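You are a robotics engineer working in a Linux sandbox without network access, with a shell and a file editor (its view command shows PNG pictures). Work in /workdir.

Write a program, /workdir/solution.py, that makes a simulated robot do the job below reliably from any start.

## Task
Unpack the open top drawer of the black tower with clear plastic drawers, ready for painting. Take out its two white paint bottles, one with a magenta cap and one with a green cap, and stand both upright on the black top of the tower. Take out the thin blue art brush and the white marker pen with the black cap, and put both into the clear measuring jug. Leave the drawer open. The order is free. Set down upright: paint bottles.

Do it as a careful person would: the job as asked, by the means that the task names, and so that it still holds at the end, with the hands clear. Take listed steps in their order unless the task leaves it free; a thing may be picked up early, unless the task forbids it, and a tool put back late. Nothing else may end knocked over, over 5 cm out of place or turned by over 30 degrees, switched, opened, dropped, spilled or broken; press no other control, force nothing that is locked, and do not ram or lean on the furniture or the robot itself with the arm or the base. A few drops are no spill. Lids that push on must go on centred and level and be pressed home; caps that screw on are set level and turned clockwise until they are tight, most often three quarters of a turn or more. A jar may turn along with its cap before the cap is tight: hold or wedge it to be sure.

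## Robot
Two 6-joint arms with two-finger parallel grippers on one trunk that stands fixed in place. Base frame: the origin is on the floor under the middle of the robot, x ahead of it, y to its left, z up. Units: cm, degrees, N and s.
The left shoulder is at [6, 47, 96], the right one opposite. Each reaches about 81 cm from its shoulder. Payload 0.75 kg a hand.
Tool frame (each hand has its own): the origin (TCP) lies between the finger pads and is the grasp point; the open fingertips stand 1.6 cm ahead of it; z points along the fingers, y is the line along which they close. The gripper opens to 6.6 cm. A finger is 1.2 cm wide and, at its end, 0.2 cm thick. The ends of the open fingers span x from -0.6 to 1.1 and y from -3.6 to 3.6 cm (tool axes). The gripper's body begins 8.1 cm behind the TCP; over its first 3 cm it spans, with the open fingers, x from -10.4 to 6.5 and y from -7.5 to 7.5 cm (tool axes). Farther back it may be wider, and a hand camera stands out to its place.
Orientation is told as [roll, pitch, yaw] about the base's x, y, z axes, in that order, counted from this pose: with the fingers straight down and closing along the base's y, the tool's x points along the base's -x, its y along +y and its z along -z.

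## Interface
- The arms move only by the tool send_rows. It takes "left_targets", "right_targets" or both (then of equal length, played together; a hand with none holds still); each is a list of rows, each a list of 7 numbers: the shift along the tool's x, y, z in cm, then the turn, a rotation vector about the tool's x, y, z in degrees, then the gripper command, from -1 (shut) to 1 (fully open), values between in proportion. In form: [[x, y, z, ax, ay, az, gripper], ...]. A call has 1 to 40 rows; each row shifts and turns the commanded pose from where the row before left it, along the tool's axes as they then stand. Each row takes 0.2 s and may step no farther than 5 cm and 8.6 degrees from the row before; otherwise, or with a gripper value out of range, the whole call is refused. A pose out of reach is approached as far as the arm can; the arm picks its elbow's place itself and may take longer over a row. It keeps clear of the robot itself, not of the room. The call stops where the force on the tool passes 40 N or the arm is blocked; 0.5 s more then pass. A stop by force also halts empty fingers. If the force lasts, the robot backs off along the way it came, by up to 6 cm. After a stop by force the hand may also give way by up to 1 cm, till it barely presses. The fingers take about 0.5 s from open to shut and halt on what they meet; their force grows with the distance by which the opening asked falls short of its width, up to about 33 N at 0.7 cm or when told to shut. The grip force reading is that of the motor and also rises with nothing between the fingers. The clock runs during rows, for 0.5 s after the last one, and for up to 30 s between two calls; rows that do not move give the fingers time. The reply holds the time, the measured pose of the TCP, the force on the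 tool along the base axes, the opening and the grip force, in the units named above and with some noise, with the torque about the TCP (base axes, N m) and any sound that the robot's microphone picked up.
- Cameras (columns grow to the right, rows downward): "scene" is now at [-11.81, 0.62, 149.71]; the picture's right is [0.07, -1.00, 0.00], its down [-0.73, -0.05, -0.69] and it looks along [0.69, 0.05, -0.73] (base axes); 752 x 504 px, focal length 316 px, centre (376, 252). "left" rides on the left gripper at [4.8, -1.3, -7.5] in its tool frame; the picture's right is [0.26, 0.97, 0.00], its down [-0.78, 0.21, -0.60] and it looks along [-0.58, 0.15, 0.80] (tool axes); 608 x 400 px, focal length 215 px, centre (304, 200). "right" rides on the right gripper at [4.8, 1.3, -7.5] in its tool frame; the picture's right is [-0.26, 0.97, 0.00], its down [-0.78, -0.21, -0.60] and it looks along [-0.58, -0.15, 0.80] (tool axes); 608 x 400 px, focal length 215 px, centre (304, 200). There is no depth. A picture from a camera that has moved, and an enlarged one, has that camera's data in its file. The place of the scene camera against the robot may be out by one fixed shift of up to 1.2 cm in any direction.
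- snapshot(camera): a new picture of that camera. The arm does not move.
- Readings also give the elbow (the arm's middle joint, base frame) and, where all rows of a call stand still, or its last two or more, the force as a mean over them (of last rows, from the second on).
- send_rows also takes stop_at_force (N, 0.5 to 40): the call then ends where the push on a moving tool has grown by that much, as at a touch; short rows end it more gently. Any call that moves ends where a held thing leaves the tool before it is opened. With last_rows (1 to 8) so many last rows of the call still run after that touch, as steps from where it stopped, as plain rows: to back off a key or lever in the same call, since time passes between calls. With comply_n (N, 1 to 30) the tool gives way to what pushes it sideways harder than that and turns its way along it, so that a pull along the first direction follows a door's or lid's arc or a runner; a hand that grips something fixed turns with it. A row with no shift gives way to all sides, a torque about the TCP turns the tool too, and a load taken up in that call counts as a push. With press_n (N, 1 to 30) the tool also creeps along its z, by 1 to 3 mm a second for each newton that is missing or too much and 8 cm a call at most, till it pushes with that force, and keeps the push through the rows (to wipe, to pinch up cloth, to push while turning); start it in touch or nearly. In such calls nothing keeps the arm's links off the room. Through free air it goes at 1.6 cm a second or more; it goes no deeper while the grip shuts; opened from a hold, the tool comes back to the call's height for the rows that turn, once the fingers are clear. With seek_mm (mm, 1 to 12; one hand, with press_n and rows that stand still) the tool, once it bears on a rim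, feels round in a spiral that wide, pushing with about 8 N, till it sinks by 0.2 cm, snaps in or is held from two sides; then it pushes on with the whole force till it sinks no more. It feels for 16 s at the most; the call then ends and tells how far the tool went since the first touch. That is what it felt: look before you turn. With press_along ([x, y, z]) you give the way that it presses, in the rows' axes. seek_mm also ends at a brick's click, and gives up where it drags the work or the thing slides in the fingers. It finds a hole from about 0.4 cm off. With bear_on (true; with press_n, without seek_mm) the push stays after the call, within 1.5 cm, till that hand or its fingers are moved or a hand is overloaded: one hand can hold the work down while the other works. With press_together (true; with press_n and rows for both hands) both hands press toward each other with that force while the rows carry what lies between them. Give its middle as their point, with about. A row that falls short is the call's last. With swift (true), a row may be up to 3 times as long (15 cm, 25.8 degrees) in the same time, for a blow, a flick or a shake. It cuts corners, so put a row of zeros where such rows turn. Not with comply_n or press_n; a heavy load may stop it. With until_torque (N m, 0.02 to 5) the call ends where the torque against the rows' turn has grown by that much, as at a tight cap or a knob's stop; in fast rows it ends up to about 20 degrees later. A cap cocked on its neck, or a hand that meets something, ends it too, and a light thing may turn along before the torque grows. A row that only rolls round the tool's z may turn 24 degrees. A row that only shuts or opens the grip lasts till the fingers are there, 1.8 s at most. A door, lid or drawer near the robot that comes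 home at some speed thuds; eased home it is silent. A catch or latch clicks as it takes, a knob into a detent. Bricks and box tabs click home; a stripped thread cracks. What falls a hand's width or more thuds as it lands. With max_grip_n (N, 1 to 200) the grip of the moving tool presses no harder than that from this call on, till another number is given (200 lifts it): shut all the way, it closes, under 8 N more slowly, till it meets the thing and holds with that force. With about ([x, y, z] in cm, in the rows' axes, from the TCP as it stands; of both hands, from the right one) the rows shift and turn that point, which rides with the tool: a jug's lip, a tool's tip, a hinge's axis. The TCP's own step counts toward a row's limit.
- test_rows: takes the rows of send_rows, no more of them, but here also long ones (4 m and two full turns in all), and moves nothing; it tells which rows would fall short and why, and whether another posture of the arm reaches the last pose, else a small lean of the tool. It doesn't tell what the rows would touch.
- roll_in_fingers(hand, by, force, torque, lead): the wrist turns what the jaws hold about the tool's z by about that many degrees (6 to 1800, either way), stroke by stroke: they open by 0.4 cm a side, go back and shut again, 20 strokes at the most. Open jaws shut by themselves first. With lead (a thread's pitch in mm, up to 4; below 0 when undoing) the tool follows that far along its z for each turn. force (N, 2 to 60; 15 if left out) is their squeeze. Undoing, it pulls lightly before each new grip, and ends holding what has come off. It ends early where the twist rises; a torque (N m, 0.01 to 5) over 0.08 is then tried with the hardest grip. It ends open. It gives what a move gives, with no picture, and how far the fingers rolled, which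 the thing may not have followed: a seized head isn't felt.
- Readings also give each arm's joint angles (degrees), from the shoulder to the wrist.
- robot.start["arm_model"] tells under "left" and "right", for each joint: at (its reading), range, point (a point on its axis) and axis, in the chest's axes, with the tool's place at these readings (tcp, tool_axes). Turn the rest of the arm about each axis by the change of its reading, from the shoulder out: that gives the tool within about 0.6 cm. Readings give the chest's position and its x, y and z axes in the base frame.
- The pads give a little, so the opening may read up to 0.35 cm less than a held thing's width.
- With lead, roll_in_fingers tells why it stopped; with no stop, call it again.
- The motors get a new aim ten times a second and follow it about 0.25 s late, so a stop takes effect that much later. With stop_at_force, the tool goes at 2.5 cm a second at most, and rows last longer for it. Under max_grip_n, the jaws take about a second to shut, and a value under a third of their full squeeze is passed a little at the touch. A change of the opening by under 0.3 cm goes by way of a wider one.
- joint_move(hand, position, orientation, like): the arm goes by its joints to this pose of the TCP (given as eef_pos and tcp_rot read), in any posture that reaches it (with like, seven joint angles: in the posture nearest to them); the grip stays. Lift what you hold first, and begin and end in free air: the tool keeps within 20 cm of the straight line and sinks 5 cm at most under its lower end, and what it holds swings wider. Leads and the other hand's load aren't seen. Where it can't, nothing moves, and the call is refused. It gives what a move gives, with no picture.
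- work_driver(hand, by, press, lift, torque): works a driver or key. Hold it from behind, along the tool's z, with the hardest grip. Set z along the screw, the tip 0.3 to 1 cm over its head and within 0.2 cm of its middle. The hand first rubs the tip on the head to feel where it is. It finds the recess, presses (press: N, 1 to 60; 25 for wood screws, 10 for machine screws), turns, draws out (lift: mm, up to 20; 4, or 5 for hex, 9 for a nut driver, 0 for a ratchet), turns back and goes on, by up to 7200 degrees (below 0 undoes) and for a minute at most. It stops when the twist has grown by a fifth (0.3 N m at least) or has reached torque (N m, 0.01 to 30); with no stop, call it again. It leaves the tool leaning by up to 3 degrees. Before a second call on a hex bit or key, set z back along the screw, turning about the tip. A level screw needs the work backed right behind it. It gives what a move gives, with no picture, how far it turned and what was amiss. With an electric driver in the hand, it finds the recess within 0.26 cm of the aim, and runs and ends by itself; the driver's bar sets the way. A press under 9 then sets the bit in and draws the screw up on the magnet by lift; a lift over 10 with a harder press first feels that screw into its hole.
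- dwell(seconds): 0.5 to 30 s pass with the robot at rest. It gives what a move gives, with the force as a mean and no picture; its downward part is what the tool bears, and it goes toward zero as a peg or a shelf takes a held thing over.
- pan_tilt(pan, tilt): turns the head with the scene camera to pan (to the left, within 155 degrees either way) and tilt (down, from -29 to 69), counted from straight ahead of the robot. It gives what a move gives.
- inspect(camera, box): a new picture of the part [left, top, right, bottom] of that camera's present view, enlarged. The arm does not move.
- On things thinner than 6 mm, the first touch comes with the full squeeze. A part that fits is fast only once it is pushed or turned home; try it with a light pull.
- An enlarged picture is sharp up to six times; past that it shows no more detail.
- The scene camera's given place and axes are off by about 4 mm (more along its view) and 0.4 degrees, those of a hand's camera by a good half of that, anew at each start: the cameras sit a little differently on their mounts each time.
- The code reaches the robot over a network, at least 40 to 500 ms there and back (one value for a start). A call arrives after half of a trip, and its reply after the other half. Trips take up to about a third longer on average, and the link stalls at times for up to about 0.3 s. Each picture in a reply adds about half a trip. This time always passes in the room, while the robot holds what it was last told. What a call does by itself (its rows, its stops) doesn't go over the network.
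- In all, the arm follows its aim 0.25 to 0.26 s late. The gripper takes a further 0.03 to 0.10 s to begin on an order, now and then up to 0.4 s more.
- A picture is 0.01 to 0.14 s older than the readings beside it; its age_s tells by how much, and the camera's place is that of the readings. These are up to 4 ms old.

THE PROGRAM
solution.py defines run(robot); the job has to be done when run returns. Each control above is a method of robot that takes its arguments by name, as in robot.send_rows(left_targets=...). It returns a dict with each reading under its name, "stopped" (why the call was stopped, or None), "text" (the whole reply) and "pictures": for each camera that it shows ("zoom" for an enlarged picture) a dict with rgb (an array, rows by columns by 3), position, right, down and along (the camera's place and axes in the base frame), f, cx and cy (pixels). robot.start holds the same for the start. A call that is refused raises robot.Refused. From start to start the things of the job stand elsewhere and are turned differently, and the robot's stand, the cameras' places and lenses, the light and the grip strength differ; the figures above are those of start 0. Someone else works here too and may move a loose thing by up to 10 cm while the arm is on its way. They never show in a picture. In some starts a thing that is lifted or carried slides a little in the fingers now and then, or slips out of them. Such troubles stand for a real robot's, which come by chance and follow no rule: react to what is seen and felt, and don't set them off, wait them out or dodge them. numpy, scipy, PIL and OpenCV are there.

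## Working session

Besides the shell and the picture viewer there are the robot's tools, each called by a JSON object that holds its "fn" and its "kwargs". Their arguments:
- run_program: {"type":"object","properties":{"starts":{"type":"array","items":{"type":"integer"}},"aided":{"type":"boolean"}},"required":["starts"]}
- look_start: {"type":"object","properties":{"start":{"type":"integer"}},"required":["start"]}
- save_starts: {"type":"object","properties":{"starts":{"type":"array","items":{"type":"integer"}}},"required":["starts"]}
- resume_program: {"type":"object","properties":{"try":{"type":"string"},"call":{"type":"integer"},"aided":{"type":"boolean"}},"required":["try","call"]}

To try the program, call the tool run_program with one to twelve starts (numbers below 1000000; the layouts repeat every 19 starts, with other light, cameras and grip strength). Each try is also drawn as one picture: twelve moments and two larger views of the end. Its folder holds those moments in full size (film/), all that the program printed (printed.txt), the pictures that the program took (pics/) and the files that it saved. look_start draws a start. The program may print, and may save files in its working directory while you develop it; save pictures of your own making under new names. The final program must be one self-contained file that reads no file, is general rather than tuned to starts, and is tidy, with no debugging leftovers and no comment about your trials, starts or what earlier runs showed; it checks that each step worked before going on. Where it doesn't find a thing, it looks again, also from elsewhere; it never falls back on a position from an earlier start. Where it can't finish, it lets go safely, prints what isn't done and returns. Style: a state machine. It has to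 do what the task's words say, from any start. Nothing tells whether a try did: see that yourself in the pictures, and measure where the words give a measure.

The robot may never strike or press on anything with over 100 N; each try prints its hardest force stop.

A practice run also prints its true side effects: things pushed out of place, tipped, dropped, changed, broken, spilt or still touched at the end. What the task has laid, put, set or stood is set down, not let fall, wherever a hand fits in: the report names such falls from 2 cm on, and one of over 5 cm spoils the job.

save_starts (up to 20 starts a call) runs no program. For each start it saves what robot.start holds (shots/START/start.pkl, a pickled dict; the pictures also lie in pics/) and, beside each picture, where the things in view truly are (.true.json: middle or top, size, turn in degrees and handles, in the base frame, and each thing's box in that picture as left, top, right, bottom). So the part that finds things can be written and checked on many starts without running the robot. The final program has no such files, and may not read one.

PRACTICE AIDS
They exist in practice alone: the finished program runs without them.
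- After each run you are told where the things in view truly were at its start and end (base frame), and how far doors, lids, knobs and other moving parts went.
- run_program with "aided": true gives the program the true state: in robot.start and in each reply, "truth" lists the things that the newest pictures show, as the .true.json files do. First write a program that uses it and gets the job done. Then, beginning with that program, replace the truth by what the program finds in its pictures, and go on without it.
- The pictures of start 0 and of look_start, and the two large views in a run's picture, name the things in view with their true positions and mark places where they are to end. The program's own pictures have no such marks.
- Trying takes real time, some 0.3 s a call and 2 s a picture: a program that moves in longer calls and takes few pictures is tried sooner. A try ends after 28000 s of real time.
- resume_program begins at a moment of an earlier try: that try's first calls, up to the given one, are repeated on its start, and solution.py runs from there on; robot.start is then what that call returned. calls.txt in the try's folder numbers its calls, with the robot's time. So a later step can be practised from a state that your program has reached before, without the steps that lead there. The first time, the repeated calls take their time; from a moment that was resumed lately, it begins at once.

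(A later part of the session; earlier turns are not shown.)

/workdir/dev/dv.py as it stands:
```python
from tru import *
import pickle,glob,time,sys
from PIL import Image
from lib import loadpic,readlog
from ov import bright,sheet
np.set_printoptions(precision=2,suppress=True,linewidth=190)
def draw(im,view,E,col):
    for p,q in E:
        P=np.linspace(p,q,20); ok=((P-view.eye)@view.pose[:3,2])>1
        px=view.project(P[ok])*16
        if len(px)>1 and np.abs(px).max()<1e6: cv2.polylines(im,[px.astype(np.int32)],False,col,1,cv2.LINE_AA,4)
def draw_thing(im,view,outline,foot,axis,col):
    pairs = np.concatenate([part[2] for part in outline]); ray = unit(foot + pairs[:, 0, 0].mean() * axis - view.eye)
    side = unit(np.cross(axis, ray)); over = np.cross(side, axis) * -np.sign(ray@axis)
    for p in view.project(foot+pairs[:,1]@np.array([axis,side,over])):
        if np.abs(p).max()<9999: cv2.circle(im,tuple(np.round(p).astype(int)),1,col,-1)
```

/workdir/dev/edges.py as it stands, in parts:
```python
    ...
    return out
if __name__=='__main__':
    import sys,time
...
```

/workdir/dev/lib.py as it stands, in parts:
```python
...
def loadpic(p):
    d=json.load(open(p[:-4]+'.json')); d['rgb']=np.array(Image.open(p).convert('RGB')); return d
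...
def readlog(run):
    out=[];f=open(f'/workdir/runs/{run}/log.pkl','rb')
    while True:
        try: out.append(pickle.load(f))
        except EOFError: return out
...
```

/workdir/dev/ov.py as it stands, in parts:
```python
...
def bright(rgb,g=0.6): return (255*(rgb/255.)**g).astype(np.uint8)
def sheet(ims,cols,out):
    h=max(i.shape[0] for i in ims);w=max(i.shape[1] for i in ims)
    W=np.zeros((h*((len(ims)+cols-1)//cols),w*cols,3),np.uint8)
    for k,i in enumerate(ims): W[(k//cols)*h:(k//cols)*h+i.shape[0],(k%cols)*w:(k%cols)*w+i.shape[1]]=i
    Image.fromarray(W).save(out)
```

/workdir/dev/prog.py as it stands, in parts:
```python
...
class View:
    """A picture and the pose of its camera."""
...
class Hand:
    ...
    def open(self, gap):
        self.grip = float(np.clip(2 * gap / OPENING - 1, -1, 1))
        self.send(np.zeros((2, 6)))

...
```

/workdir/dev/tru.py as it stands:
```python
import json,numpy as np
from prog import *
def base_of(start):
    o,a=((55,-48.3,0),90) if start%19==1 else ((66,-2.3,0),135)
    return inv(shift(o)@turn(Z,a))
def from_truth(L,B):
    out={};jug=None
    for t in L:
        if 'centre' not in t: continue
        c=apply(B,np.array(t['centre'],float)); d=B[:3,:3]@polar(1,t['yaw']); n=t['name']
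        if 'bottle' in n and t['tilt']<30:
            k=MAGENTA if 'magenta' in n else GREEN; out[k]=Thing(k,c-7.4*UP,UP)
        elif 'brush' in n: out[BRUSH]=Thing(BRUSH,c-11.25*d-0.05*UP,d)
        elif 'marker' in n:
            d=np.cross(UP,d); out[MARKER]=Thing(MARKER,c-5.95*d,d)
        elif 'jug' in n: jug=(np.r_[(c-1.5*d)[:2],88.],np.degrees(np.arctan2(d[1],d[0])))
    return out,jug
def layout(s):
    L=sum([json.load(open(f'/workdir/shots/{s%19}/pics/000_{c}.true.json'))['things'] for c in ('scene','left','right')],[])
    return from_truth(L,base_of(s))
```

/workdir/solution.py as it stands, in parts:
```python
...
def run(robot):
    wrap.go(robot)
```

```bash
cd /workdir; sed -n 60,100p dev/lib.py; cat dev/ov.py | head -40; cut -c1-170 runs/009_start1/trace.txt | grep -v "end " | head -150
```

```text
    def __init__(s,robot):
        s._r=robot; s.start=robot.start; s.Refused=robot.Refused; s._f=open('log.pkl','wb'); s._n=0; s._dump('start',{},robot.start)
    def _dump(s,n,k,r):
        r={a:b for a,b in r.items() if a!='pictures'}
        pickle.dump((s._n,n,k,r),s._f); s._f.flush()
    def __getattr__(s,n):
        def f(**k):
            s._n+=1
            r=getattr(s._r,n)(**k); s._dump(n,k,r); return r
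        return f
def readlog(run):
    out=[];f=open(f'/workdir/runs/{run}/log.pkl','rb')
    while True:
        try: out.append(pickle.load(f))
        except EOFError: return out
def frame(z,yhint):
    z=np.array(z,float);z/=np.linalg.norm(z);y=np.array(yhint,float);y-=z*(y@z);y/=np.linalg.norm(y);return np.stack([np.cross(y,z),y,z],1)
def grasp_R(az,tilt,roll=0):
    """fingers lean from straight down by tilt toward azimuth az"""
    return Rz(az)@Ry(-tilt)@R0@Rz(roll)
from lib import *
def box_edges(lo,hi):
    E=[]
    for a in range(3):
        b,c=[i for i in range(3) if i!=a]
        for x in (lo[b],hi[b]):
            for y in (lo[c],hi[c]):
                p=np.zeros(3);q=np.zeros(3);p[a]=lo[a];q[a]=hi[a];p[b]=q[b]=x;p[c]=q[c]=y;E.append((p,q))
    return E
def draw(im,cam,E,col,sc=1):
    for p,q in E:
        P=np.linspace(p,q,20); ok=((P-cam.p)@cam.R[:,2])>1
        px=(cam.proj(P[ok])*sc-0.5)*16
        if len(px)>1 and np.abs(px).max()<1e6: cv2.polylines(im,[px.astype(np.int32)],False,col,1,cv2.LINE_AA,4)
def bright(rgb,g=0.6): return (255*(rgb/255.)**g).astype(np.uint8)
def sheet(ims,cols,out):
    h=max(i.shape[0] for i in ims);w=max(i.shape[1] for i in ims)
    W=np.zeros((h*((len(ims)+cols-1)//cols),w*cols,3),np.uint8)
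    for k,i in enumerate(ims): W[(k//cols)*h:(k//cols)*h+i.shape[0],(k%cols)*w:(k%cols)*w+i.shape[1]]=i
    Image.fromarray(W).save(out)
[0] == locate None
[1]    find_jug jug [0] 0.98 [ 6.23  9.21 88.  ] [np.int64(280)]
[1] == survey None
[3]    calibrate 24.9 [ 0.15 -0.77  0.08  1.39  1.42 -1.3 ]
[4]    find_jug jug [1, 2] 0.70 [ 6.1   9.31 88.  ] [np.int64(278), np.int64(322)]
[4]    find_lying magenta 66.5 [1, 2] 0.70 [22.05 11.07 69.1 ] [-0.94 -0.34  0.  ]
[4]    find_upright magenta 66.5 [1, 2] 0.90 [19.6  10.85 66.5 ] [0. 0. 1.]
[4]    find_lying green p 66.5 [1, 2] 0.71 [25.4  -6.98 69.1 ] [-0.21 -0.98  0.  ]
[4]    find_upright green p 66.5 [1, 2] 0.82 [25.88 -8.2  66.5 ] [0. 0. 1.]
[4]    find_lying marker  66.5 [1, 2] 0.91 [38.63 -0.29 67.45] [-0.03  1.    0.  ]
[4]    find_lying art bru 66.5 [1, 2] 0.91 [17.55 -0.35 66.95] [ 1.   -0.01  0.  ]
[4] == approach magenta paint bottle
[4]    best_grasp [ 1.   14.3  55.    0.67  0.06  1.77] cost 7.6
[6] == take_aim magenta paint bottle
[7]    calibrate 5.3 [ 0.12  0.04  0.19  0.21  0.04 -0.32]
[7]    find_near magenta [3] 0.82 [19.64 10.3  66.5 ] [0. 0. 1.]
[7] == take magenta paint bottle
[13] == carry magenta paint bottle
[13]    best_put [ 0.32 -0.61 52.47  0.88 -0.63  0.34] cost 0.2
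[14] == check_load magenta paint bottle
[15]    calibrate 4.8 [-0.09  0.39  0.15 -1.42 -0.27  0.52]
[16]    find_jug jug [4, 5] 0.83 [ 6.16  9.14 88.  ] [np.int64(280)]
[16]    find_held magenta [4, 5] 0.73 [23.71 -6.23 92.4 ] [ 0.02 -0.15  0.99]
[16] == carry magenta paint bottle
[16]    best_put [ 0.22 -0.62 48.37  0.6  -0.4   3.  ] cost 0.2
[17] == check_load magenta paint bottle
[18]    calibrate 5.9 [0.16 0.15 0.19 1.33 0.87 0.11]
[19]    find_jug jug [6, 7] 0.80 [ 6.22  9.2  88.  ] [np.int64(278)]
[19]    find_held magenta [6, 7] 0.73 [  3.61 -10.02  91.98] [-0.02  0.03  1.  ]
[19] == set_down magenta paint bottle
[29]    touch True from 103.18 to 102.30 tips 100.96 foot [  3.89 -10.31  88.11]
[32] == survey magenta paint bottle
[35]    calibrate 29.1 [-0.23  0.05  0.02 -0.07 -0.36  0.08]
[36]    find_jug jug [8, 9] 0.74 [ 6.33  9.25 88.  ] [np.int64(280)]
[36]    find_lying magenta 66.5 [8, 9] 0.33 [32.89 15.14 69.1 ] [1.   0.01 0.  ]
[36]    find_upright magenta 66.5 [8, 9] 0.36 [ 25.16 -17.9   66.5 ] [0. 0. 1.]
[36]    find_lying magenta 88.0 [8, 9] 0.70 [ -8.42 -19.56  90.6 ] [0.84 0.54 0.  ]
[36]    find_upright magenta 88.0 [8, 9] 0.84 [  3.64 -10.76  88.  ] [0. 0. 1.]
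[36]    find_lying green p 66.5 [8, 9] 0.80 [26.35 -6.91 69.1 ] [-0.28 -0.96  0.  ]
[36]    find_upright green p 66.5 [8, 9] 0.92 [25.94 -8.19 66.5 ] [0. 0. 1.]
[36]    find_lying marker  66.5 [8, 9] 0.88 [38.66 -0.24 67.45] [-0.03  1.    0.  ]
[36]    find_lying art bru 66.5 [8, 9] 0.87 [17.54 -0.39 66.95] [ 1.   -0.01  0.  ]
[36] == approach green paint bottle
[36]    best_grasp [ 1.   14.3  39.    0.86 -0.3   2.8 ] cost 0.8
[38] == take_aim green paint bottle
[39]    calibrate 8.3 [ 0.17 -0.24  0.1   0.26  0.36 -0.26]
[39]    find_near green p [10] 0.91 [25.91 -8.58 66.5 ] [0. 0. 1.]
[39] == take green paint bottle
[45] == carry green paint bottle
[45]    best_put [ -0.67   0.67 -21.57   0.17   0.62   2.73] cost 0.3
[46] == check_load green paint bottle
[47]    calibrate 4.4 [-0.03  0.01 -0.01 -0.15 -0.03  0.27]
[48]    find_jug jug [11, 12] 0.85 [ 6.2   9.14 88.  ] [np.int64(278)]
[48]    find_upright magenta 88.0 [11, 12] 0.49 [  3.7  -10.56  88.  ] [0. 0. 1.]
[48]    find_held green p [11, 12] 0.71 [24.62 -1.6  92.7 ] [-0.07 -0.03  1.  ]
[48] == carry green paint bottle
[48]    best_put [ -0.68   0.67 -25.42  -0.27  -0.11   0.81] cost 0.3
[49] == check_load green paint bottle
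[50]    calibrate 3.8 [-0.   -0.12  0.04  0.25  0.   -0.17]
[51]    find_jug jug [13, 14] 0.83 [ 6.13  9.08 88.  ] [np.int64(278)]
[51]    find_upright magenta 88.0 [13, 14] 0.86 [  3.94 -10.03  88.  ] [0. 0. 1.]
[51]    find_held green p [13, 14] 0.75 [-11.14  10.63  91.24] [0.01 0.03 1.  ]
[51] == set_down green paint bottle
[66]    touch True from 104.17 to 102.76 tips 101.16 foot [-10.96  10.64  87.39]
[69] == survey green paint bottle
[72]    calibrate 24.1 [ 0.05  0.09 -0.06 -0.44 -0.05 -0.04]
[73]    find_jug jug [15, 16] 0.71 [ 6.31  9.2  88.  ] [np.int64(278)]
[73]    find_lying magenta 66.5 [15, 16] 0.35 [23.47  4.47 69.1 ] [-0.31 -0.95  0.  ]
[73]    find_upright magenta 66.5 [15, 16] 0.35 [23.41  3.69 66.5 ] [0. 0. 1.]
[73]    find_lying magenta 88.0 [15, 16] 0.66 [ -5.46 -23.92  90.6 ] [0.65 0.76 0.  ]
[73]    find_upright magenta 88.0 [15, 16] 0.87 [  3.68 -10.67  88.  ] [0. 0. 1.]
[73]    find_lying green p 66.5 [15, 16] 0.35 [23.44  4.73 69.1 ] [-0.26 -0.96  0.  ]
[73]    find_upright green p 66.5 [15, 16] 0.35 [23.41  3.69 66.5 ] [0. 0. 1.]
[73]    find_lying green p 88.0 [15, 16] 0.71 [-24.23   4.43  90.6 ] [0.92 0.39 0.  ]
[73]    find_upright green p 88.0 [15, 16] 0.43 [-9.7  11.53 88.  ] [0. 0. 1.]
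[73]    find_lying marker  66.5 [15, 16] 0.80 [38.65  0.24 67.45] [-0.05  1.    0.  ]
[73]    find_lying art bru 66.5 [15, 16] 0.88 [16.64 -0.26 66.95] [ 1.   -0.02  0.  ]
[73] == approach green paint bottle
[73]    best_grasp [ 0.   14.3  63.    0.63  0.34  3.3 ] cost 1.6
[75] == take_aim green paint bottle
[76]    calibrate 3.0 [ 0.03 -0.19 -0.09  0.12  0.05 -0.01]
[76]    find_near green p [17] 0.60 [-21.88   4.27  90.6 ] [0.87 0.49 0.  ]
[76] PRINT take_aim: the thing is not where it was
[76] == recover green paint bottle
[76] == survey green paint bottle
[78]    calibrate 25.6 [ 0.    0.01  0.02 -0.08  0.01  0.19]
[79]    find_jug jug [18, 19] 0.69 [ 6.57  9.34 88.  ] [np.int64(276), np.int64(302), np.int64(58)]
[79]    find_lying magenta 66.5 [18, 19] 0.35 [23.52 15.08 69.1 ] [-0.01 -1.    0.  ]
[79]    find_upright magenta 66.5 [18, 19] 0.33 [26.17 -2.04 66.5 ] [0. 0. 1.]
[79]    find_lying magenta 88.0 [18, 19] 0.66 [ -4.96 -22.58  90.6 ] [0.66 0.75 0.  ]
[79]    find_upright magenta 88.0 [18, 19] 0.86 [  3.55 -10.84  88.  ] [0. 0. 1.]
[79]    find_lying green p 66.5 [18, 19] 0.35 [23.52 15.03 69.1 ] [-0.01 -1.    0.  ]
[79]    find_upright green p 66.5 [18, 19] 0.33 [26.18 -2.04 66.5 ] [0. 0. 1.]
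[79]    find_lying green p 88.0 [18, 19] 0.71 [-24.77   4.36  90.6 ] [0.93 0.38 0.  ]
[79]    find_upright green p 88.0 [18, 19] 0.49 [-10.34  11.17  88.  ] [0. 0. 1.]
[79]    find_lying marker  66.5 [18, 19] 0.80 [38.65  0.26 67.45] [-0.05  1.    0.  ]
[79]    find_lying art bru 66.5 [18, 19] 0.77 [16.57 -0.54 66.95] [ 1.   -0.01  0.  ]
[79] == approach green paint bottle
[79]    best_grasp [ 0.   14.3  63.    0.85  0.22  3.4 ] cost 1.5
[81] == take_aim green paint bottle
[82]    calibrate 4.8 [ 0.07 -0.03  0.03  0.04  0.15 -0.03]
[82]    find_near green p [20] 0.50 [-21.57   4.3   90.6 ] [0.86 0.5  0.  ]
[82] PRINT take_aim: the thing is not where it was
[82] == recover green paint bottle
[82] == survey green paint bottle
[84]    calibrate 26.8 [ 0.04  0.   -0.02 -0.01 -0.02 -0.01]
[85]    find_jug jug [21, 22] 0.62 [ 6.    9.14 88.  ] [np.int64(294), np.int64(164), np.int64(60)]
[85]    find_lying magenta 66.5 [21, 22] 0.34 [23.42 16.89 69.1 ] [ 0. -1.  0.]
[85]    find_upright magenta 66.5 [21, 22] 0.31 [15.59 -2.39 66.5 ] [0. 0. 1.]
[85]    find_lying magenta 88.0 [21, 22] 0.58 [ -4.69 -20.73  90.6 ] [0.7  0.71 0.  ]
[85]    find_upright magenta 88.0 [21, 22] 0.87 [  3.52 -10.98  88.  ] [0. 0. 1.]
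[85]    find_lying green p 66.5 [21, 22] 0.34 [23.41 16.85 69.1 ] [ 0. -1.  0.]
[85]    find_upright green p 66.5 [21, 22] 0.31 [15.59 -2.4  66.5 ] [0. 0. 1.]
[85]    find_lying green p 88.0 [21, 22] 0.65 [ 3.46 15.67 90.6 ] [-0.94 -0.33  0.  ]
[85]    find_upright green p 88.0 [21, 22] 0.68 [-10.46  11.01  88.  ] [0. 0. 1.]
[85]    find_lying marker  66.5 [21, 22] 0.81 [38.63  0.25 67.45] [-0.05  1.    0.  ]
[85]    find_lying art bru 66.5 [21, 22] 0.78 [16.66 -0.49 66.95] [ 1.   -0.01  0.  ]
[85] == approach marker pen
[85]    best_grasp [ 1.  11.4 43.   0.3 -1.   3.4] cost 173.5
[85]    best_detour [ 0.    5.39 78.46  0.13  0.32  3.4 ] cost 71.2
[85] PRINT approach: no grasp with room for the hand
[85] == recover marker pen
[85] == survey marker pen
[87]    calibrate 26.6 [-0.03 -0.03  0.01 -0.05 -0.02  0.02]
[88]    find_jug jug [23, 24] 0.63 [ 6.48  9.34 88.  ] [np.int64(278), np.int64(172)]
[88]    find_lying magenta 66.5 [23, 24] 0.35 [23.43 17.97 69.1 ] [ 0. -1.  0.]
[88]    find_upright magenta 66.5 [23, 24] 0.30 [30.47  8.7  66.5 ] [0. 0. 1.]
[88]    find_lying magenta 88.0 [23, 24] 0.64 [ -5.56 -21.45  90.6 ] [0.72 0.7  0.  ]
[88]    find_upright magenta 88.0 [23, 24] 0.89 [  3.64 -10.62  88.  ] [0. 0. 1.]
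[88]    find_lying green p 66.5 [23, 24] 0.35 [23.42 17.96 69.1 ] [ 0. -1.  0.]
[88]    find_upright green p 66.5 [23, 24] 0.30 [30.47  8.69 66.5 ] [0. 0. 1.]
[88]    find_lying green p 88.0 [23, 24] 0.73 [-24.31   2.33  90.6 ] [0.86 0.51 0.  ]
[88]    find_upright green p 88.0 [23, 24] 0.61 [-11.02  10.75  88.  ] [0. 0. 1.]
[88]    find_lying marker  66.5 [23, 24] 0.81 [38.64  0.23 67.45] [-0.05  1.    0.  ]
[88]    find_lying marker  88.0 [23, 24] 0.71 [-17.35 -15.29  88.95] [ 1.   -0.09  0.  ]
[88]    find_in_jug marker  [23, 24] 0.40 [  8.21  14.08 100.03] [-0.35 -0.16 -0.92]
[88]    find_lying art bru 66.5 [23, 24] 0.77 [16.74 -0.48 66.95] [ 1.   -0.01  0.  ]
[88] == approach green paint bottle
[88]    best_grasp [ 1.   14.3  71.    0.36  0.43  3.4 ] cost 1.8
[90] PRINT approach: stopped in row 37 (right hand): the force on the tool passed its limit at 46 N (the readings are from after the stop); the commanded pose is now the 
[90] == recover green paint bottle
[90] == survey green paint bottle
[93]    calibrate 23.6 [ 0.06 -0.01 -0.07 -0.25 -0.04 -0.12]
[94]    find_jug jug [25, 26] 0.78 [ 6.54  9.53 88.  ] [np.int64(278), np.int64(172)]
[94]    find_lying magenta 66.5 [25, 26] 0.34 [20.39 23.68 69.1 ] [-0.59 -0.8   0.  ]
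[94]    find_upright magenta 66.5 [25, 26] 0.31 [17.36 17.49 66.5 ] [0. 0. 1.]
[94]    find_lying magenta 88.0 [25, 26] 0.60 [ -5.93 -21.92  90.6 ] [0.73 0.68 0.  ]
[94]    find_upright magenta 88.0 [25, 26] 0.91 [  3.54 -10.79  88.  ] [0. 0. 1.]
[94]    find_lying green p 66.5 [25, 26] 0.35 [19.94 21.84 69.1 ] [-0.73 -0.68  0.  ]
[94]    find_upright green p 66.5 [25, 26] 0.31 [17.36 17.49 66.5 ] [0. 0. 1.]
```

View /workdir/runs/009_start1/film.png

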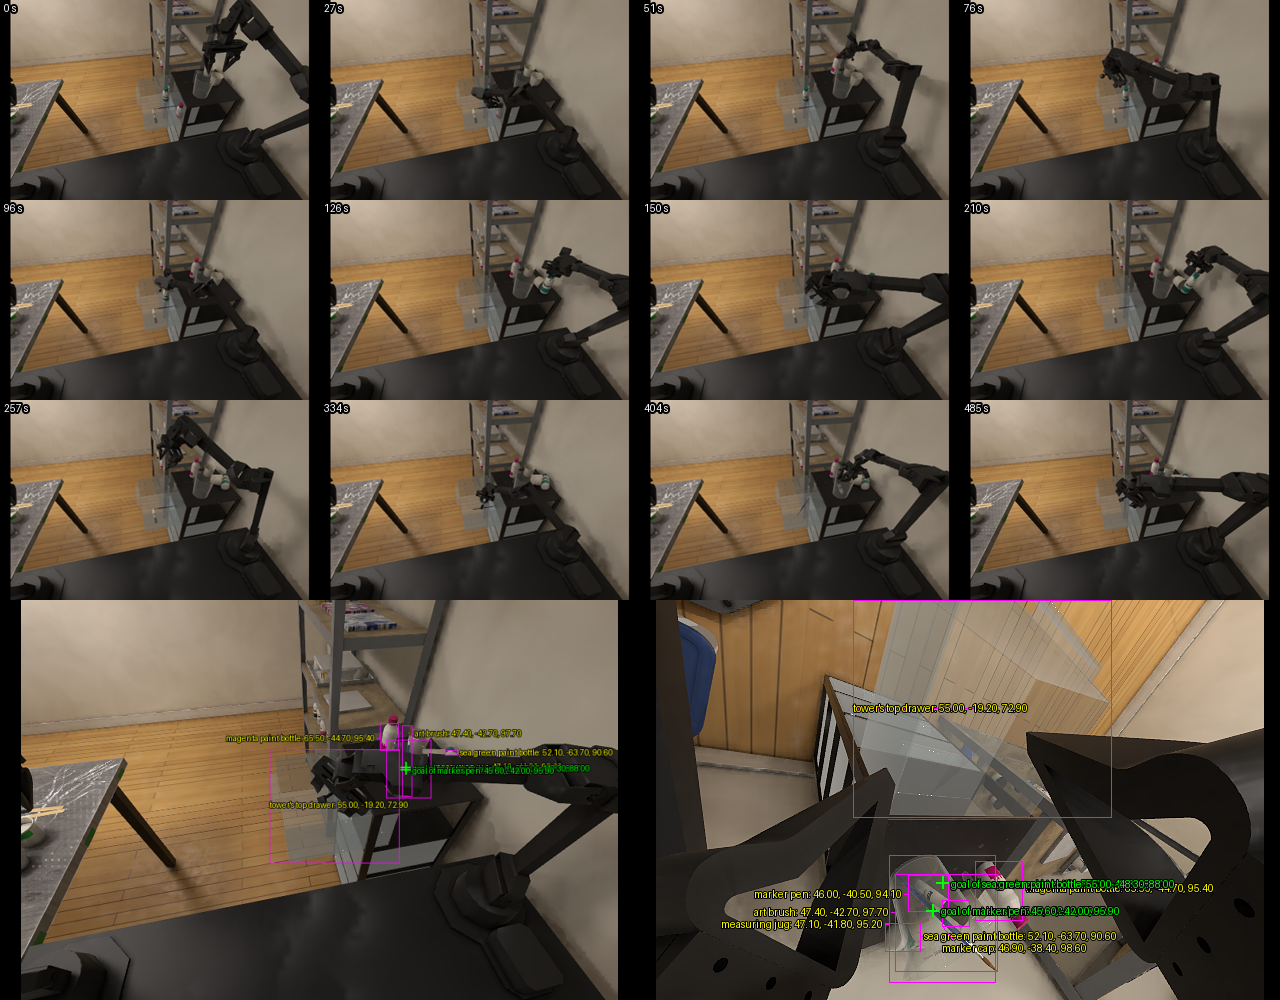

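```bash
cd /workdir/dev; cat > ev.py <<'EOF'
from dv import *
import os
NAMES={k.name:k for k in KINDS}
class Run:
    def __init__(s,run):
        if not os.path.isdir(f'/workdir/runs/{run}'): run=os.path.basename(glob.glob(f'/workdir/runs/{run}*')[0])
        s.run=run; s.start=int(run.split('start')[1].split('_')[0]); s.ev=[]; f=open(f'/workdir/runs/{run}/events.pkl','rb')
        while True:
            try: s.ev.append(pickle.load(f))
            except EOFError: break
        s.log=readlog(run); s.B=base_of(s.start); s.vs={e[2]:e for e in s.ev if e[1]=='view'}; s.cache={}
    def view(s,n):
        if n not in s.cache:
            _,_,_,pose,op,call=s.vs[n][:6]; f=glob.glob(f'/workdir/runs/{s.run}/pics/{call:03d}_*.png')[0]
            v=View(loadpic(f),pose); v.open=np.unpackbits(op)[:v.open.size].reshape(v.open.shape); v.call=call; s.cache[n]=v
        return s.cache[n]
    def raw(s,call):
        "latest truth entries up to call, in the tower frame"
        out={}
        for n,_,_,r in s.log:
            if n>call: break
            for t in r.get('truth') or []: out[t['name']]=(n,t)
        return out
    def truth(s,call): return from_truth([t for n,t in s.raw(call).values()],s.B)
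def show(run,ids,out='/workdir/v/a.png',cols=2,least=.5,scale=1,marks=True):
    R=Run(run); ims=[]
    for n in ids:
        v=R.view(n); im=bright(v.rgb,.8)
        if marks: im[v.open==0]=im[v.open==0]*.7+np.array([0,0,40])
        for e in R.ev:
            if marks and e[1]=='find' and n in e[4] and e[5][0]>least and e[5][1] is not None:
                if e[3]=='jug': draw_thing(im,v,JUG_OUTLINE,e[5][1],UP,(255,0,0))
                else: draw_thing(im,v,OUTLINES[NAMES[e[3]]],e[5][1],e[5][2],(0,255,255) if e[2]=='find_lying' else (255,255,0))
        cv2.putText(im,f'{n} c{v.call}',(4,16),0,.5,(255,255,255)); ims.append(cv2.resize(im,None,fx=scale,fy=scale,interpolation=cv2.INTER_AREA if scale<1 else cv2.INTER_CUBIC))
    sheet(ims,cols,out)
if __name__=='__main__':
    show(sys.argv[1],[int(x) for x in sys.argv[2].split(',')],marks='raw' not in sys.argv,cols=3 if '3' in sys.argv[3:] else 2)
EOF
python3 ev.py 009_start1 13,14,15,16,21,22; python3 - <<'EOF'
from ev import *
R=Run('009_start1'); print(R.raw(0)['sea green paint bottle'], R.raw(0).keys())
EOF
```

```text
(0, {'name': 'sea green paint bottle', 'centre': [63.0, -22.3, 73.9], 'size': [5.2, 5.2, 14.8], 'yaw': -117.0, 'tilt': 0, 'foot_top_z': [66.5, 81.3]}) dict_keys(['magenta paint bottle', 'plastic drawer tower top', 'sea green paint bottle', 'art brush', 'measuring jug', 'marker pen', 'lid'])Traceback (most recent call last):
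  File "/workdir/dev/ev.py", line 37, in <module>
    show(sys.argv[1],[int(x) for x in sys.argv[2].split(',')],marks='raw' not in sys.argv,cols=3 if '3' in sys.argv[3:] else 2)
    ~~~~^^^^^^^^^^^^^^^^^^^^^^^^^^^^^^^^^^^^^^^^^^^^^^^^^^^^^^^^^^^^^^^^^^^^^^^^^^^^^^^^^^^^^^^^^^^^^^^^^^^^^^^^^^^^^^^^^^^^^^^
  File "/workdir/dev/ev.py", line 28, in show
    v=R.view(n); im=bright(v.rgb,.8)
  File "/workdir/dev/ev.py", line 14, in view
    _,_,_,pose,op,call=s.vs[n][:6]; f=glob.glob(f'/workdir/runs/{s.run}/pics/{call:03d}_*.png')[0]
                                      ~~~~~~~~~~~~~~~~~~~~~~~~~~~~~~~~~~~~~~~~~~~~~~~~~~~~~~~~~^^^
IndexError: list index out of range
```

View /workdir/v/a.png

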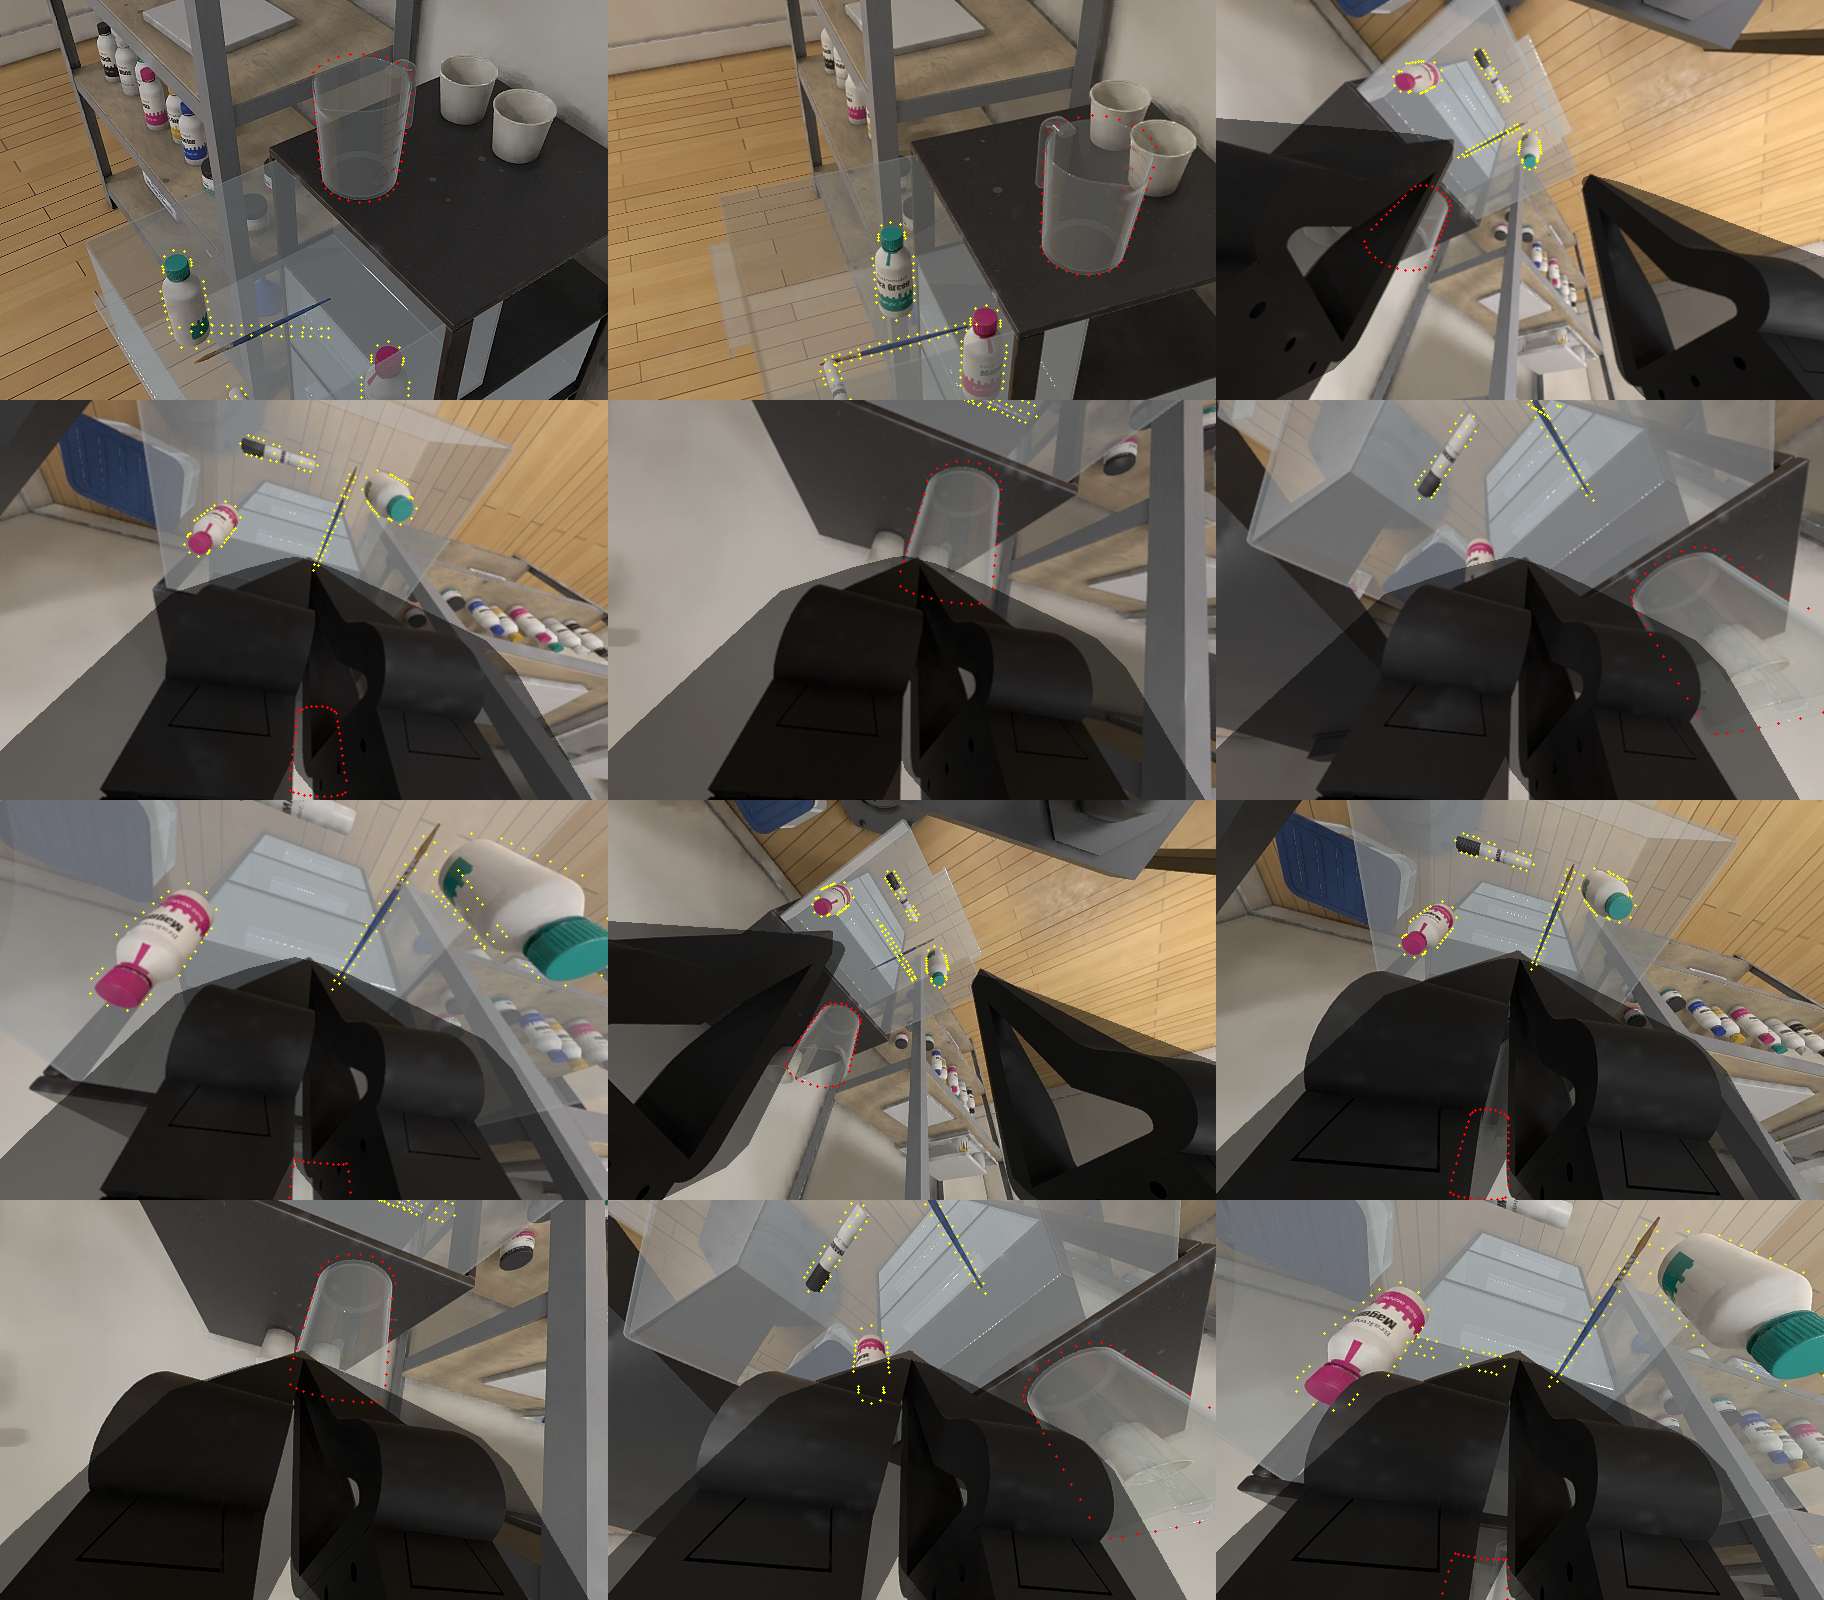

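```bash
cd /workdir; ls runs/009_start1/pics | grep png | tr '\n' ' '; echo; ls runs/009_start3/pics | grep png | tr '\n' ' '; du -sh runs; df -h /workdir | tail -1; head -5 runs/009_start1/calls.txt
```

```text
000_left.png 000_right.png 000_scene.png 001_zoom.png 005_zoom.png 006_zoom.png 010_right.png 021_right.png 022_zoom.png 025_right.png 026_zoom.png 046_zoom.png 047_zoom.png 051_right.png 062_right.png 063_zoom.png 066_right.png 067_zoom.png 092_zoom.png 093_zoom.png 097_right.png 100_zoom.png 101_zoom.png 105_right.png 107_zoom.png 108_zoom.png 111_zoom.png 112_zoom.png 118_zoom.png 120_zoom.png 125_right.png 127_zoom.png 128_zoom.png 131_zoom.png 132_zoom.png 134_zoom.png 135_zoom.png 138_zoom.png 139_zoom.png 141_zoom.png 142_zoom.png 146_right.png 179_zoom.png 180_zoom.png 184_right.png 198_right.png 199_zoom.png 202_right.png 203_zoom.png 213_zoom.png 214_zoom.png 218_right.png 232_right.png 234_zoom.png 236_right.png 237_zoom.png 246_zoom.png 247_zoom.png 
000_left.png 000_right.png 000_scene.png 001_zoom.png 004_zoom.png 005_zoom.png 011_left.png 023_left.png 024_zoom.png 027_left.png 028_zoom.png 030_left.png 032_zoom.png 047_zoom.png 048_zoom.png 053_left.png 057_zoom.png 058_zoom.png 063_left.png 067_zoom.png 068_zoom.png 074_left.png 078_zoom.png 079_zoom.png 083_left.png 086_zoom.png 087_zoom.png 091_left.png 095_zoom.png 096_zoom.png 100_left.png 103_zoom.png 104_zoom.png 108_left.png 126_left.png 127_zoom.png 131_left.png 132_zoom.png 144_zoom.png 145_zoom.png 149_left.png 163_left.png 165_zoom.png 169_left.png 170_zoom.png 180_zoom.png 181_zoom.png 192M	runs
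/dev/vda        252G  1.7G   80G   3% /
1 7.8 s inspect
2 13.5 s send_rows
3 13.7 s inspect
4 14.4 s inspect
5 20.5 s send_rows
```

```bash
cd /workdir/dev; python3 - <<'EOF'
import re
s=open('ev.py').read()
s=s.replace("f=glob.glob(f'/workdir/runs/{s.run}/pics/{call:03d}_*.png')[0]","f=s.pic[call]")
s=s.replace("s.cache={}\n","s.cache={}\n        s.pic=dict(zip([l[0] for l in s.log if l[1] in('inspect','snapshot')],sorted([f for f in glob.glob(f'/workdir/runs/{run}/pics/*.png') if '/000_' not in f],key=lambda f:int(os.path.basename(f).split('_')[0]))))\n")
open('ev.py','w').write(s)
EOF
python3 ev.py 009_start1 13,14,15,16,21,22
```

```text
(no output)
```

View /workdir/v/a.png

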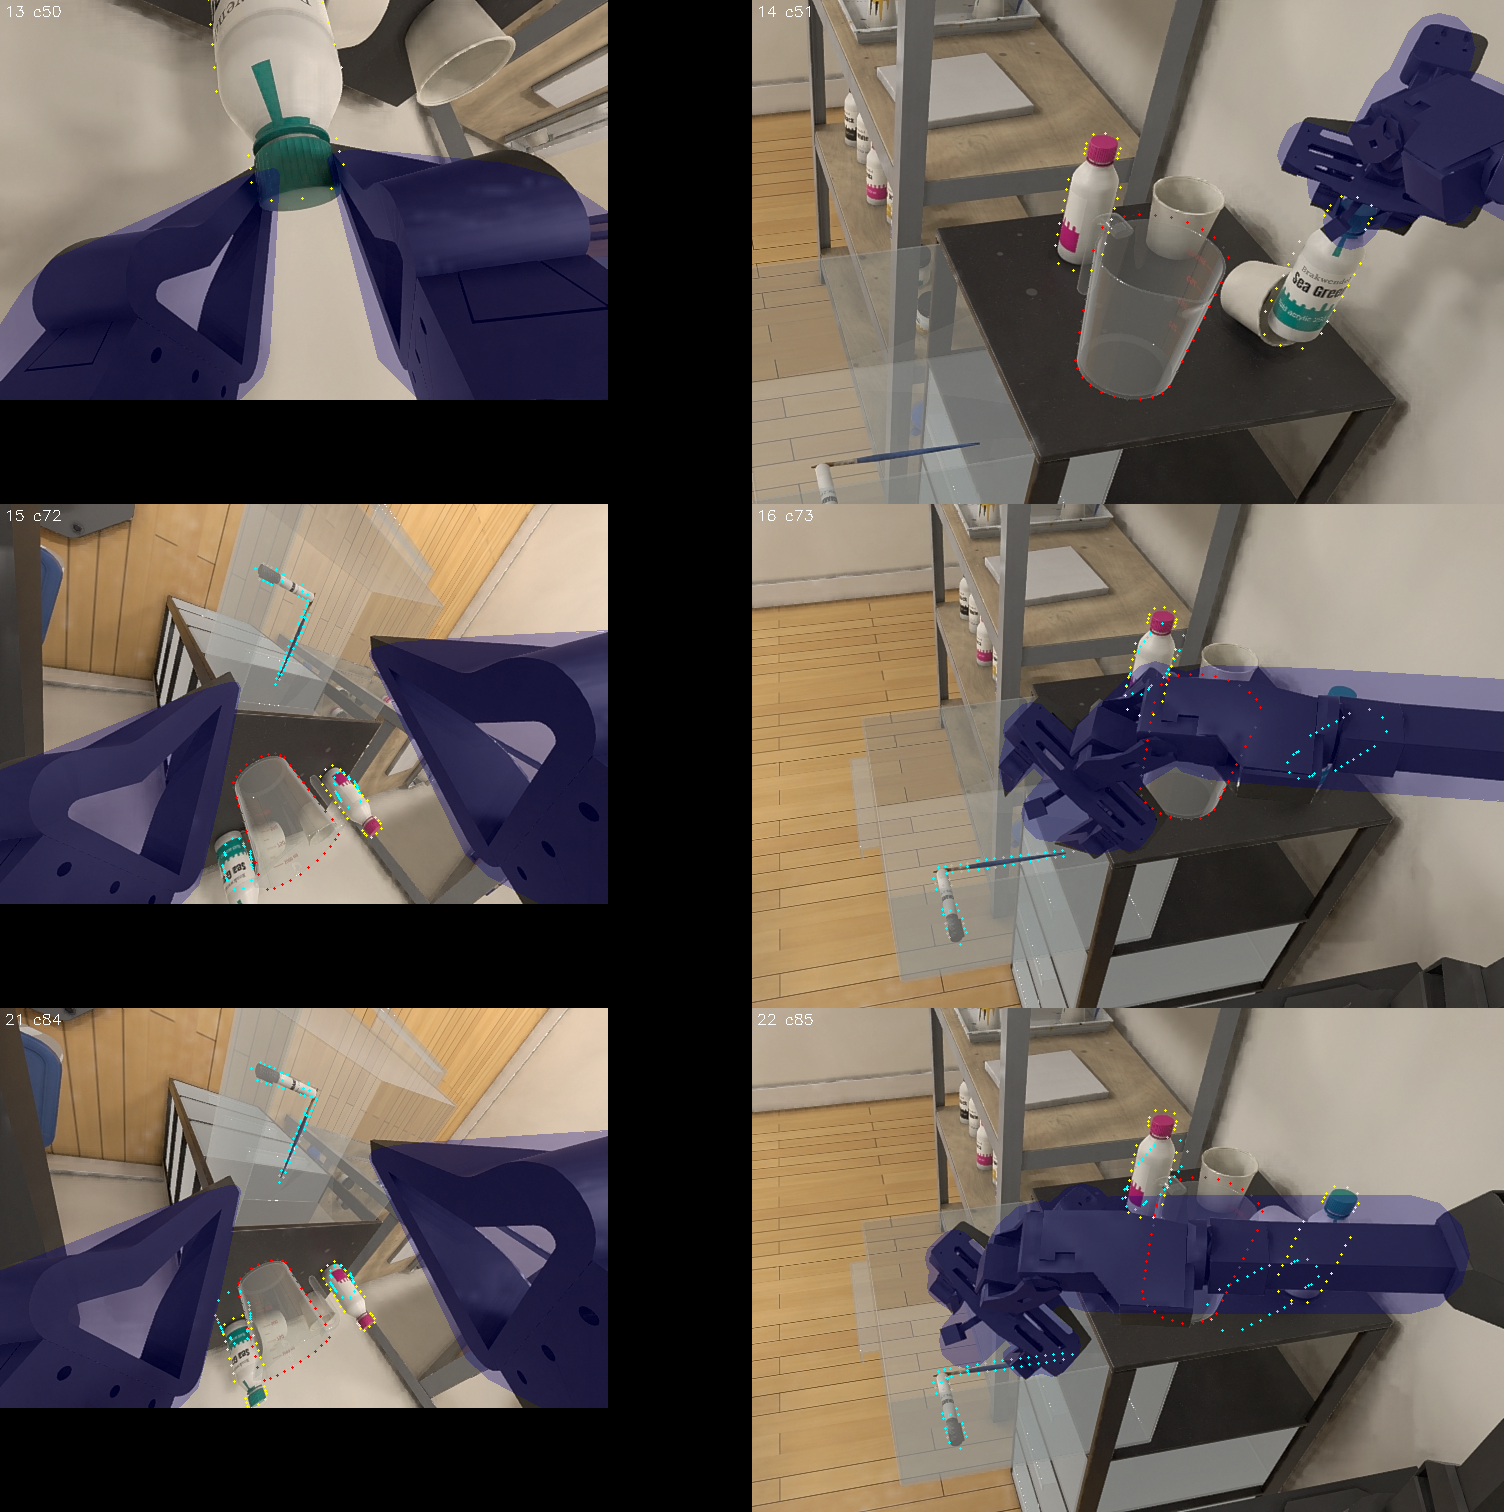

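```bash
cd /workdir; cat > dev/tr.sh <<'EOF'
#!/bin/bash
# tr.sh run from to : compact trace, weak finds left out
cat /workdir/runs/$1*/trace.txt | awk -v a=${2:-0} -v b=${3:-9999} '{n=substr($1,2)+0; if(n>=a&&n<=b) print}' | grep -v " end " | grep -Ev "find_(lying|upright|in_jug).*\] 0\.[0-4][0-9] " | sed -E 's/np\.int64//g; s/ +/ /g; s/ \]/]/g; s/\[ /[/g; s/ paint bottle//; s/\[0\. 0\. 1\.\]//' | cut -c1-150
EOF
chmod +x dev/tr.sh; dev/tr.sh 009_start2 | grep -v "find_lying \(mag\|gre\)" | head -120
```

```text
[0] == locate None
[1] find_jug jug [0] 0.99 [12.93 7.68 88.] [(104)]
[1] == survey None
[3] calibrate 28.1 [-0.53 0.18 -0.79 -1.49 -1.74 0.75]
[4] find_jug jug [1, 2] 0.96 [13.02 7.83 88.] [(104)]
[4] find_upright magenta 66.5 [1, 2] 0.89 [22.14 10.33 66.5] 
[4] find_upright green p 66.5 [1, 2] 0.79 [43.45 -9.89 66.5] 
[4] find_lying marker 66.5 [1, 2] 0.89 [38.16 -0.13 67.45] [-0. 1. 0.]
[4] find_lying art bru 66.5 [1, 2] 0.94 [10.83 1.63 66.95] [0.89 -0.46 0.]
[4] == approach magenta
[4] best_grasp [1. 14.3 63. 0.18 0.11 2.85] cost 0.9
[6] == take_aim magenta
[7] calibrate 4.8 [0.44 -0.02 -0.12 -0.1 1.22 0.09]
[7] find_near magenta [3] 0.78 [22.35 10.58 66.5] 
[7] == take magenta
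[15] == carry magenta
[15] best_put [0.59 -0.59 -22.21 0.9 0.77 2.73] cost 0.2
[16] == check_load magenta
[17] calibrate 3.3 [0.1 -0.09 -0.06 0.25 0.46 -0.23]
[18] find_jug jug [4, 5] 0.85 [12.81 7.54 88.] [(104)]
[18] find_held magenta [4, 5] 0.82 [24.51 -0.78 92.71] [-0.07 0.06 1.]
[18] == carry magenta
[18] best_put [0.59 -0.59 -23.41 0.82 0.74 1.75] cost 0.2
[19] == check_load magenta
[20] calibrate 3.2 [-0.03 0.03 -0.15 0.17 0.12 0.31]
[21] find_jug jug [6, 7] 0.84 [13.02 7.82 88.] [(102)]
[21] find_held magenta [6, 7] 0.82 [9.04 -9.09 91.07] [0.02 -0.01 1.]
[21] == set_down magenta
[28] touch True from 102.72 to 102.89 tips 101.65 foot [9.52 -9.54 88.8]
[31] == survey magenta
[34] calibrate 26.8 [-0.03 0.1 -0.15 0.21 -0.45 0.23]
[35] find_jug jug [8, 9] 0.94 [13.11 7.84 88.] [(106)]
[35] find_upright magenta 88.0 [8, 9] 1.00 [9.73 -9.48 88.] 
[35] find_upright green p 66.5 [8, 9] 0.67 [43.2 -9.79 66.5] 
[35] find_lying marker 66.5 [8, 9] 0.91 [38.64 0.11 67.45] [-0.04 1. 0.]
[35] find_lying art bru 66.5 [8, 9] 0.97 [10.44 1.91 66.95] [0.88 -0.47 0.]
[35] == approach green
[35] best_grasp [1. 14.3 47. 0.49 -0.92 2.82] cost 3.9
[37] == take_aim green
[38] calibrate 3.9 [0.17 -0.26 -0.32 0.46 0.05 -0.43]
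[38] find_near green p [10] 0.64 [43.66 -10.02 66.5] 
[38] PRINT take_aim: the thing is not where it was
[38] == recover green
[38] == survey green
[42] calibrate 24.6 [0.05 -0. -0.02 0.12 -0.02 0.05]
[43] find_jug jug [11, 12] 0.92 [13.04 7.79 88.] [(104)]
[43] find_upright magenta 88.0 [11, 12] 1.00 [9.73 -9.5 88.] 
[43] find_upright green p 66.5 [11, 12] 0.81 [43.46 -9.98 66.5] 
[43] find_lying marker 66.5 [11, 12] 0.92 [38.69 0.08 67.45] [-0.04 1. 0.]
[43] find_lying art bru 66.5 [11, 12] 0.97 [10.77 1.63 66.95] [0.89 -0.46 0.]
[43] == approach green
[43] best_grasp [1. 14.3 47. 1. -0.92 2.36] cost 4.2
[46] == take_aim green
[47] calibrate 3.3 [-0.03 -0.01 -0.03 -0.07 -0.2 0.01]
[47] find_near green p [13] 0.64 [43.12 -9.86 66.5] 
[47] PRINT take_aim: the thing is not where it was
[47] == recover green
[47] == survey green
[50] calibrate 26.9 [0.01 0. 0.02 -0.01 -0.01 0.2]
[51] find_jug jug [14, 15] 0.95 [13.07 7.78 88.] [(102)]
[51] find_upright magenta 88.0 [14, 15] 0.99 [9.59 -9.78 88.] 
[51] find_upright green p 66.5 [14, 15] 0.77 [43.42 -10.11 66.5] 
[51] find_lying marker 66.5 [14, 15] 0.90 [38.66 0.05 67.45] [-0.05 1. 0.]
[51] find_lying art bru 66.5 [14, 15] 0.98 [10.41 1.82 66.95] [0.88 -0.47 0.]
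[51] == approach green
[51] best_grasp [1. 14.3 39. 0.36 -0.91 2.97] cost 4.6
[53] == take_aim green
[54] calibrate 8.9 [0.03 -0.01 0.01 0.12 0.37 -0.12]
[54] find_near green p [16] 0.61 [43.57 -9.9 66.5] 
[54] PRINT take_aim: the thing is not where it was
[54] == recover green
[54] == survey green
[57] calibrate 30.0 [-0.02 -0.04 0.06 -0.01 0.02 0.02]
[58] find_jug jug [17, 18] 0.94 [13.04 7.78 88.] [(106)]
[58] find_upright magenta 88.0 [17, 18] 1.00 [9.75 -9.53 88.] 
[58] find_upright green p 66.5 [17, 18] 0.87 [43.41 -10.08 66.5] 
[58] find_lying marker 66.5 [17, 18] 0.90 [38.6 0.28 67.45] [-0.05 1. 0.]
[58] find_lying art bru 66.5 [17, 18] 0.97 [10.44 1.91 66.95] [0.88 -0.47 0.]
[58] == approach green
[58] best_grasp [1. 14.3 47. 0.54 -0.92 3.16] cost 4.4
[60] == take_aim green
[61] calibrate 3.5 [-0.02 0.01 -0.01 -0.07 -0.06 0.01]
[61] find_near green p [19] 0.67 [43.04 -9.88 66.5] 
[61] == take green
[69] == carry green
[69] best_put [0.94 -0.94 -23.84 -1. 0.8 0.72] cost 2.8
[70] == check_load green
[71] calibrate 4.6 [0.08 -0.03 0.03 -0.14 0.26 -0.17]
[72] find_jug jug [20, 21] 0.85 [12.9 7.77 88.] [(102)]
[72] find_upright magenta 88.0 [20, 21] 0.92 [9.6 -9.76 88.] 
[72] find_held green p [20, 21] 0.74 [25.42 -10.63 89.86] [-0.13 -0.09 0.99]
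[72] == carry green
[72] best_put [0.94 -0.94 -21.08 -0.96 0.97 1.47] cost 2.9
[73] == check_load green
[74] calibrate 2.7 [0.04 -0.02 0. 0.09 0.12 0.05]
[75] find_jug jug [22, 23] 0.84 [13.05 7.74 88.] [(104)]
[75] find_upright magenta 88.0 [22, 23] 0.94 [9.9 -9.31 88.] 
[75] find_held green p [22, 23] 0.74 [15.3 -15.2 92.55] [-0.01 0. 1.]
[75] == set_down green
[76] PRINT set_down: stopped in row 6 (left hand): the force on the tool passed its limit at 40 N (the readings are from after the stop); the commande
[76] == recover green
[76] == carry green
[76] best_put [0.94 -0.94 -17.12 -0.77 0.07 1.73] cost 2.8
[77] == check_load green
[78] calibrate 2.2 [0.01 -0.01 0. 0.04 0.03 -0.02]
[79] find_jug jug [24, 25] 0.84 [13.1 7.81 88.] [(104)]
[79] find_upright magenta 88.0 [24, 25] 0.94 [9.85 -9.3 88.] 
[79] find_held green p [24, 25] 0.75 [14.48 -15.41 90.34] [0.04 0.02 1.]
[79] == carry green
[79] best_put [0.93 -0.93 -12.64 0.44 -1. 1.7] cost 2.8
[80] == check_load green
[81] calibrate 2.0 [0.01 -0. 0. 0.03 0.02 -0.02]
[82] find_jug jug [26, 27] 0.84 [12.9 7.77 88.] [(102)]
[82] find_upright magenta 88.0 [26, 27] 0.92 [9.65 -9.52 88.] 
[82] find_held green p [26, 27] 0.74 [14.98 -14.77 92.39] [0.01 -0. 1.]
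[82] == set_down green
[95] touch True from 103.68 to 102.36 tips 100.84 foot [14.89 -14.92 87.67]
[98] == survey green
[101] calibrate 25.0 [-0.03 0.16 -0.02 -0.2 -0.3 0.09]
[102] find_jug jug [28, 29] 0.93 [13. 7.8 88.] [(106)]
```

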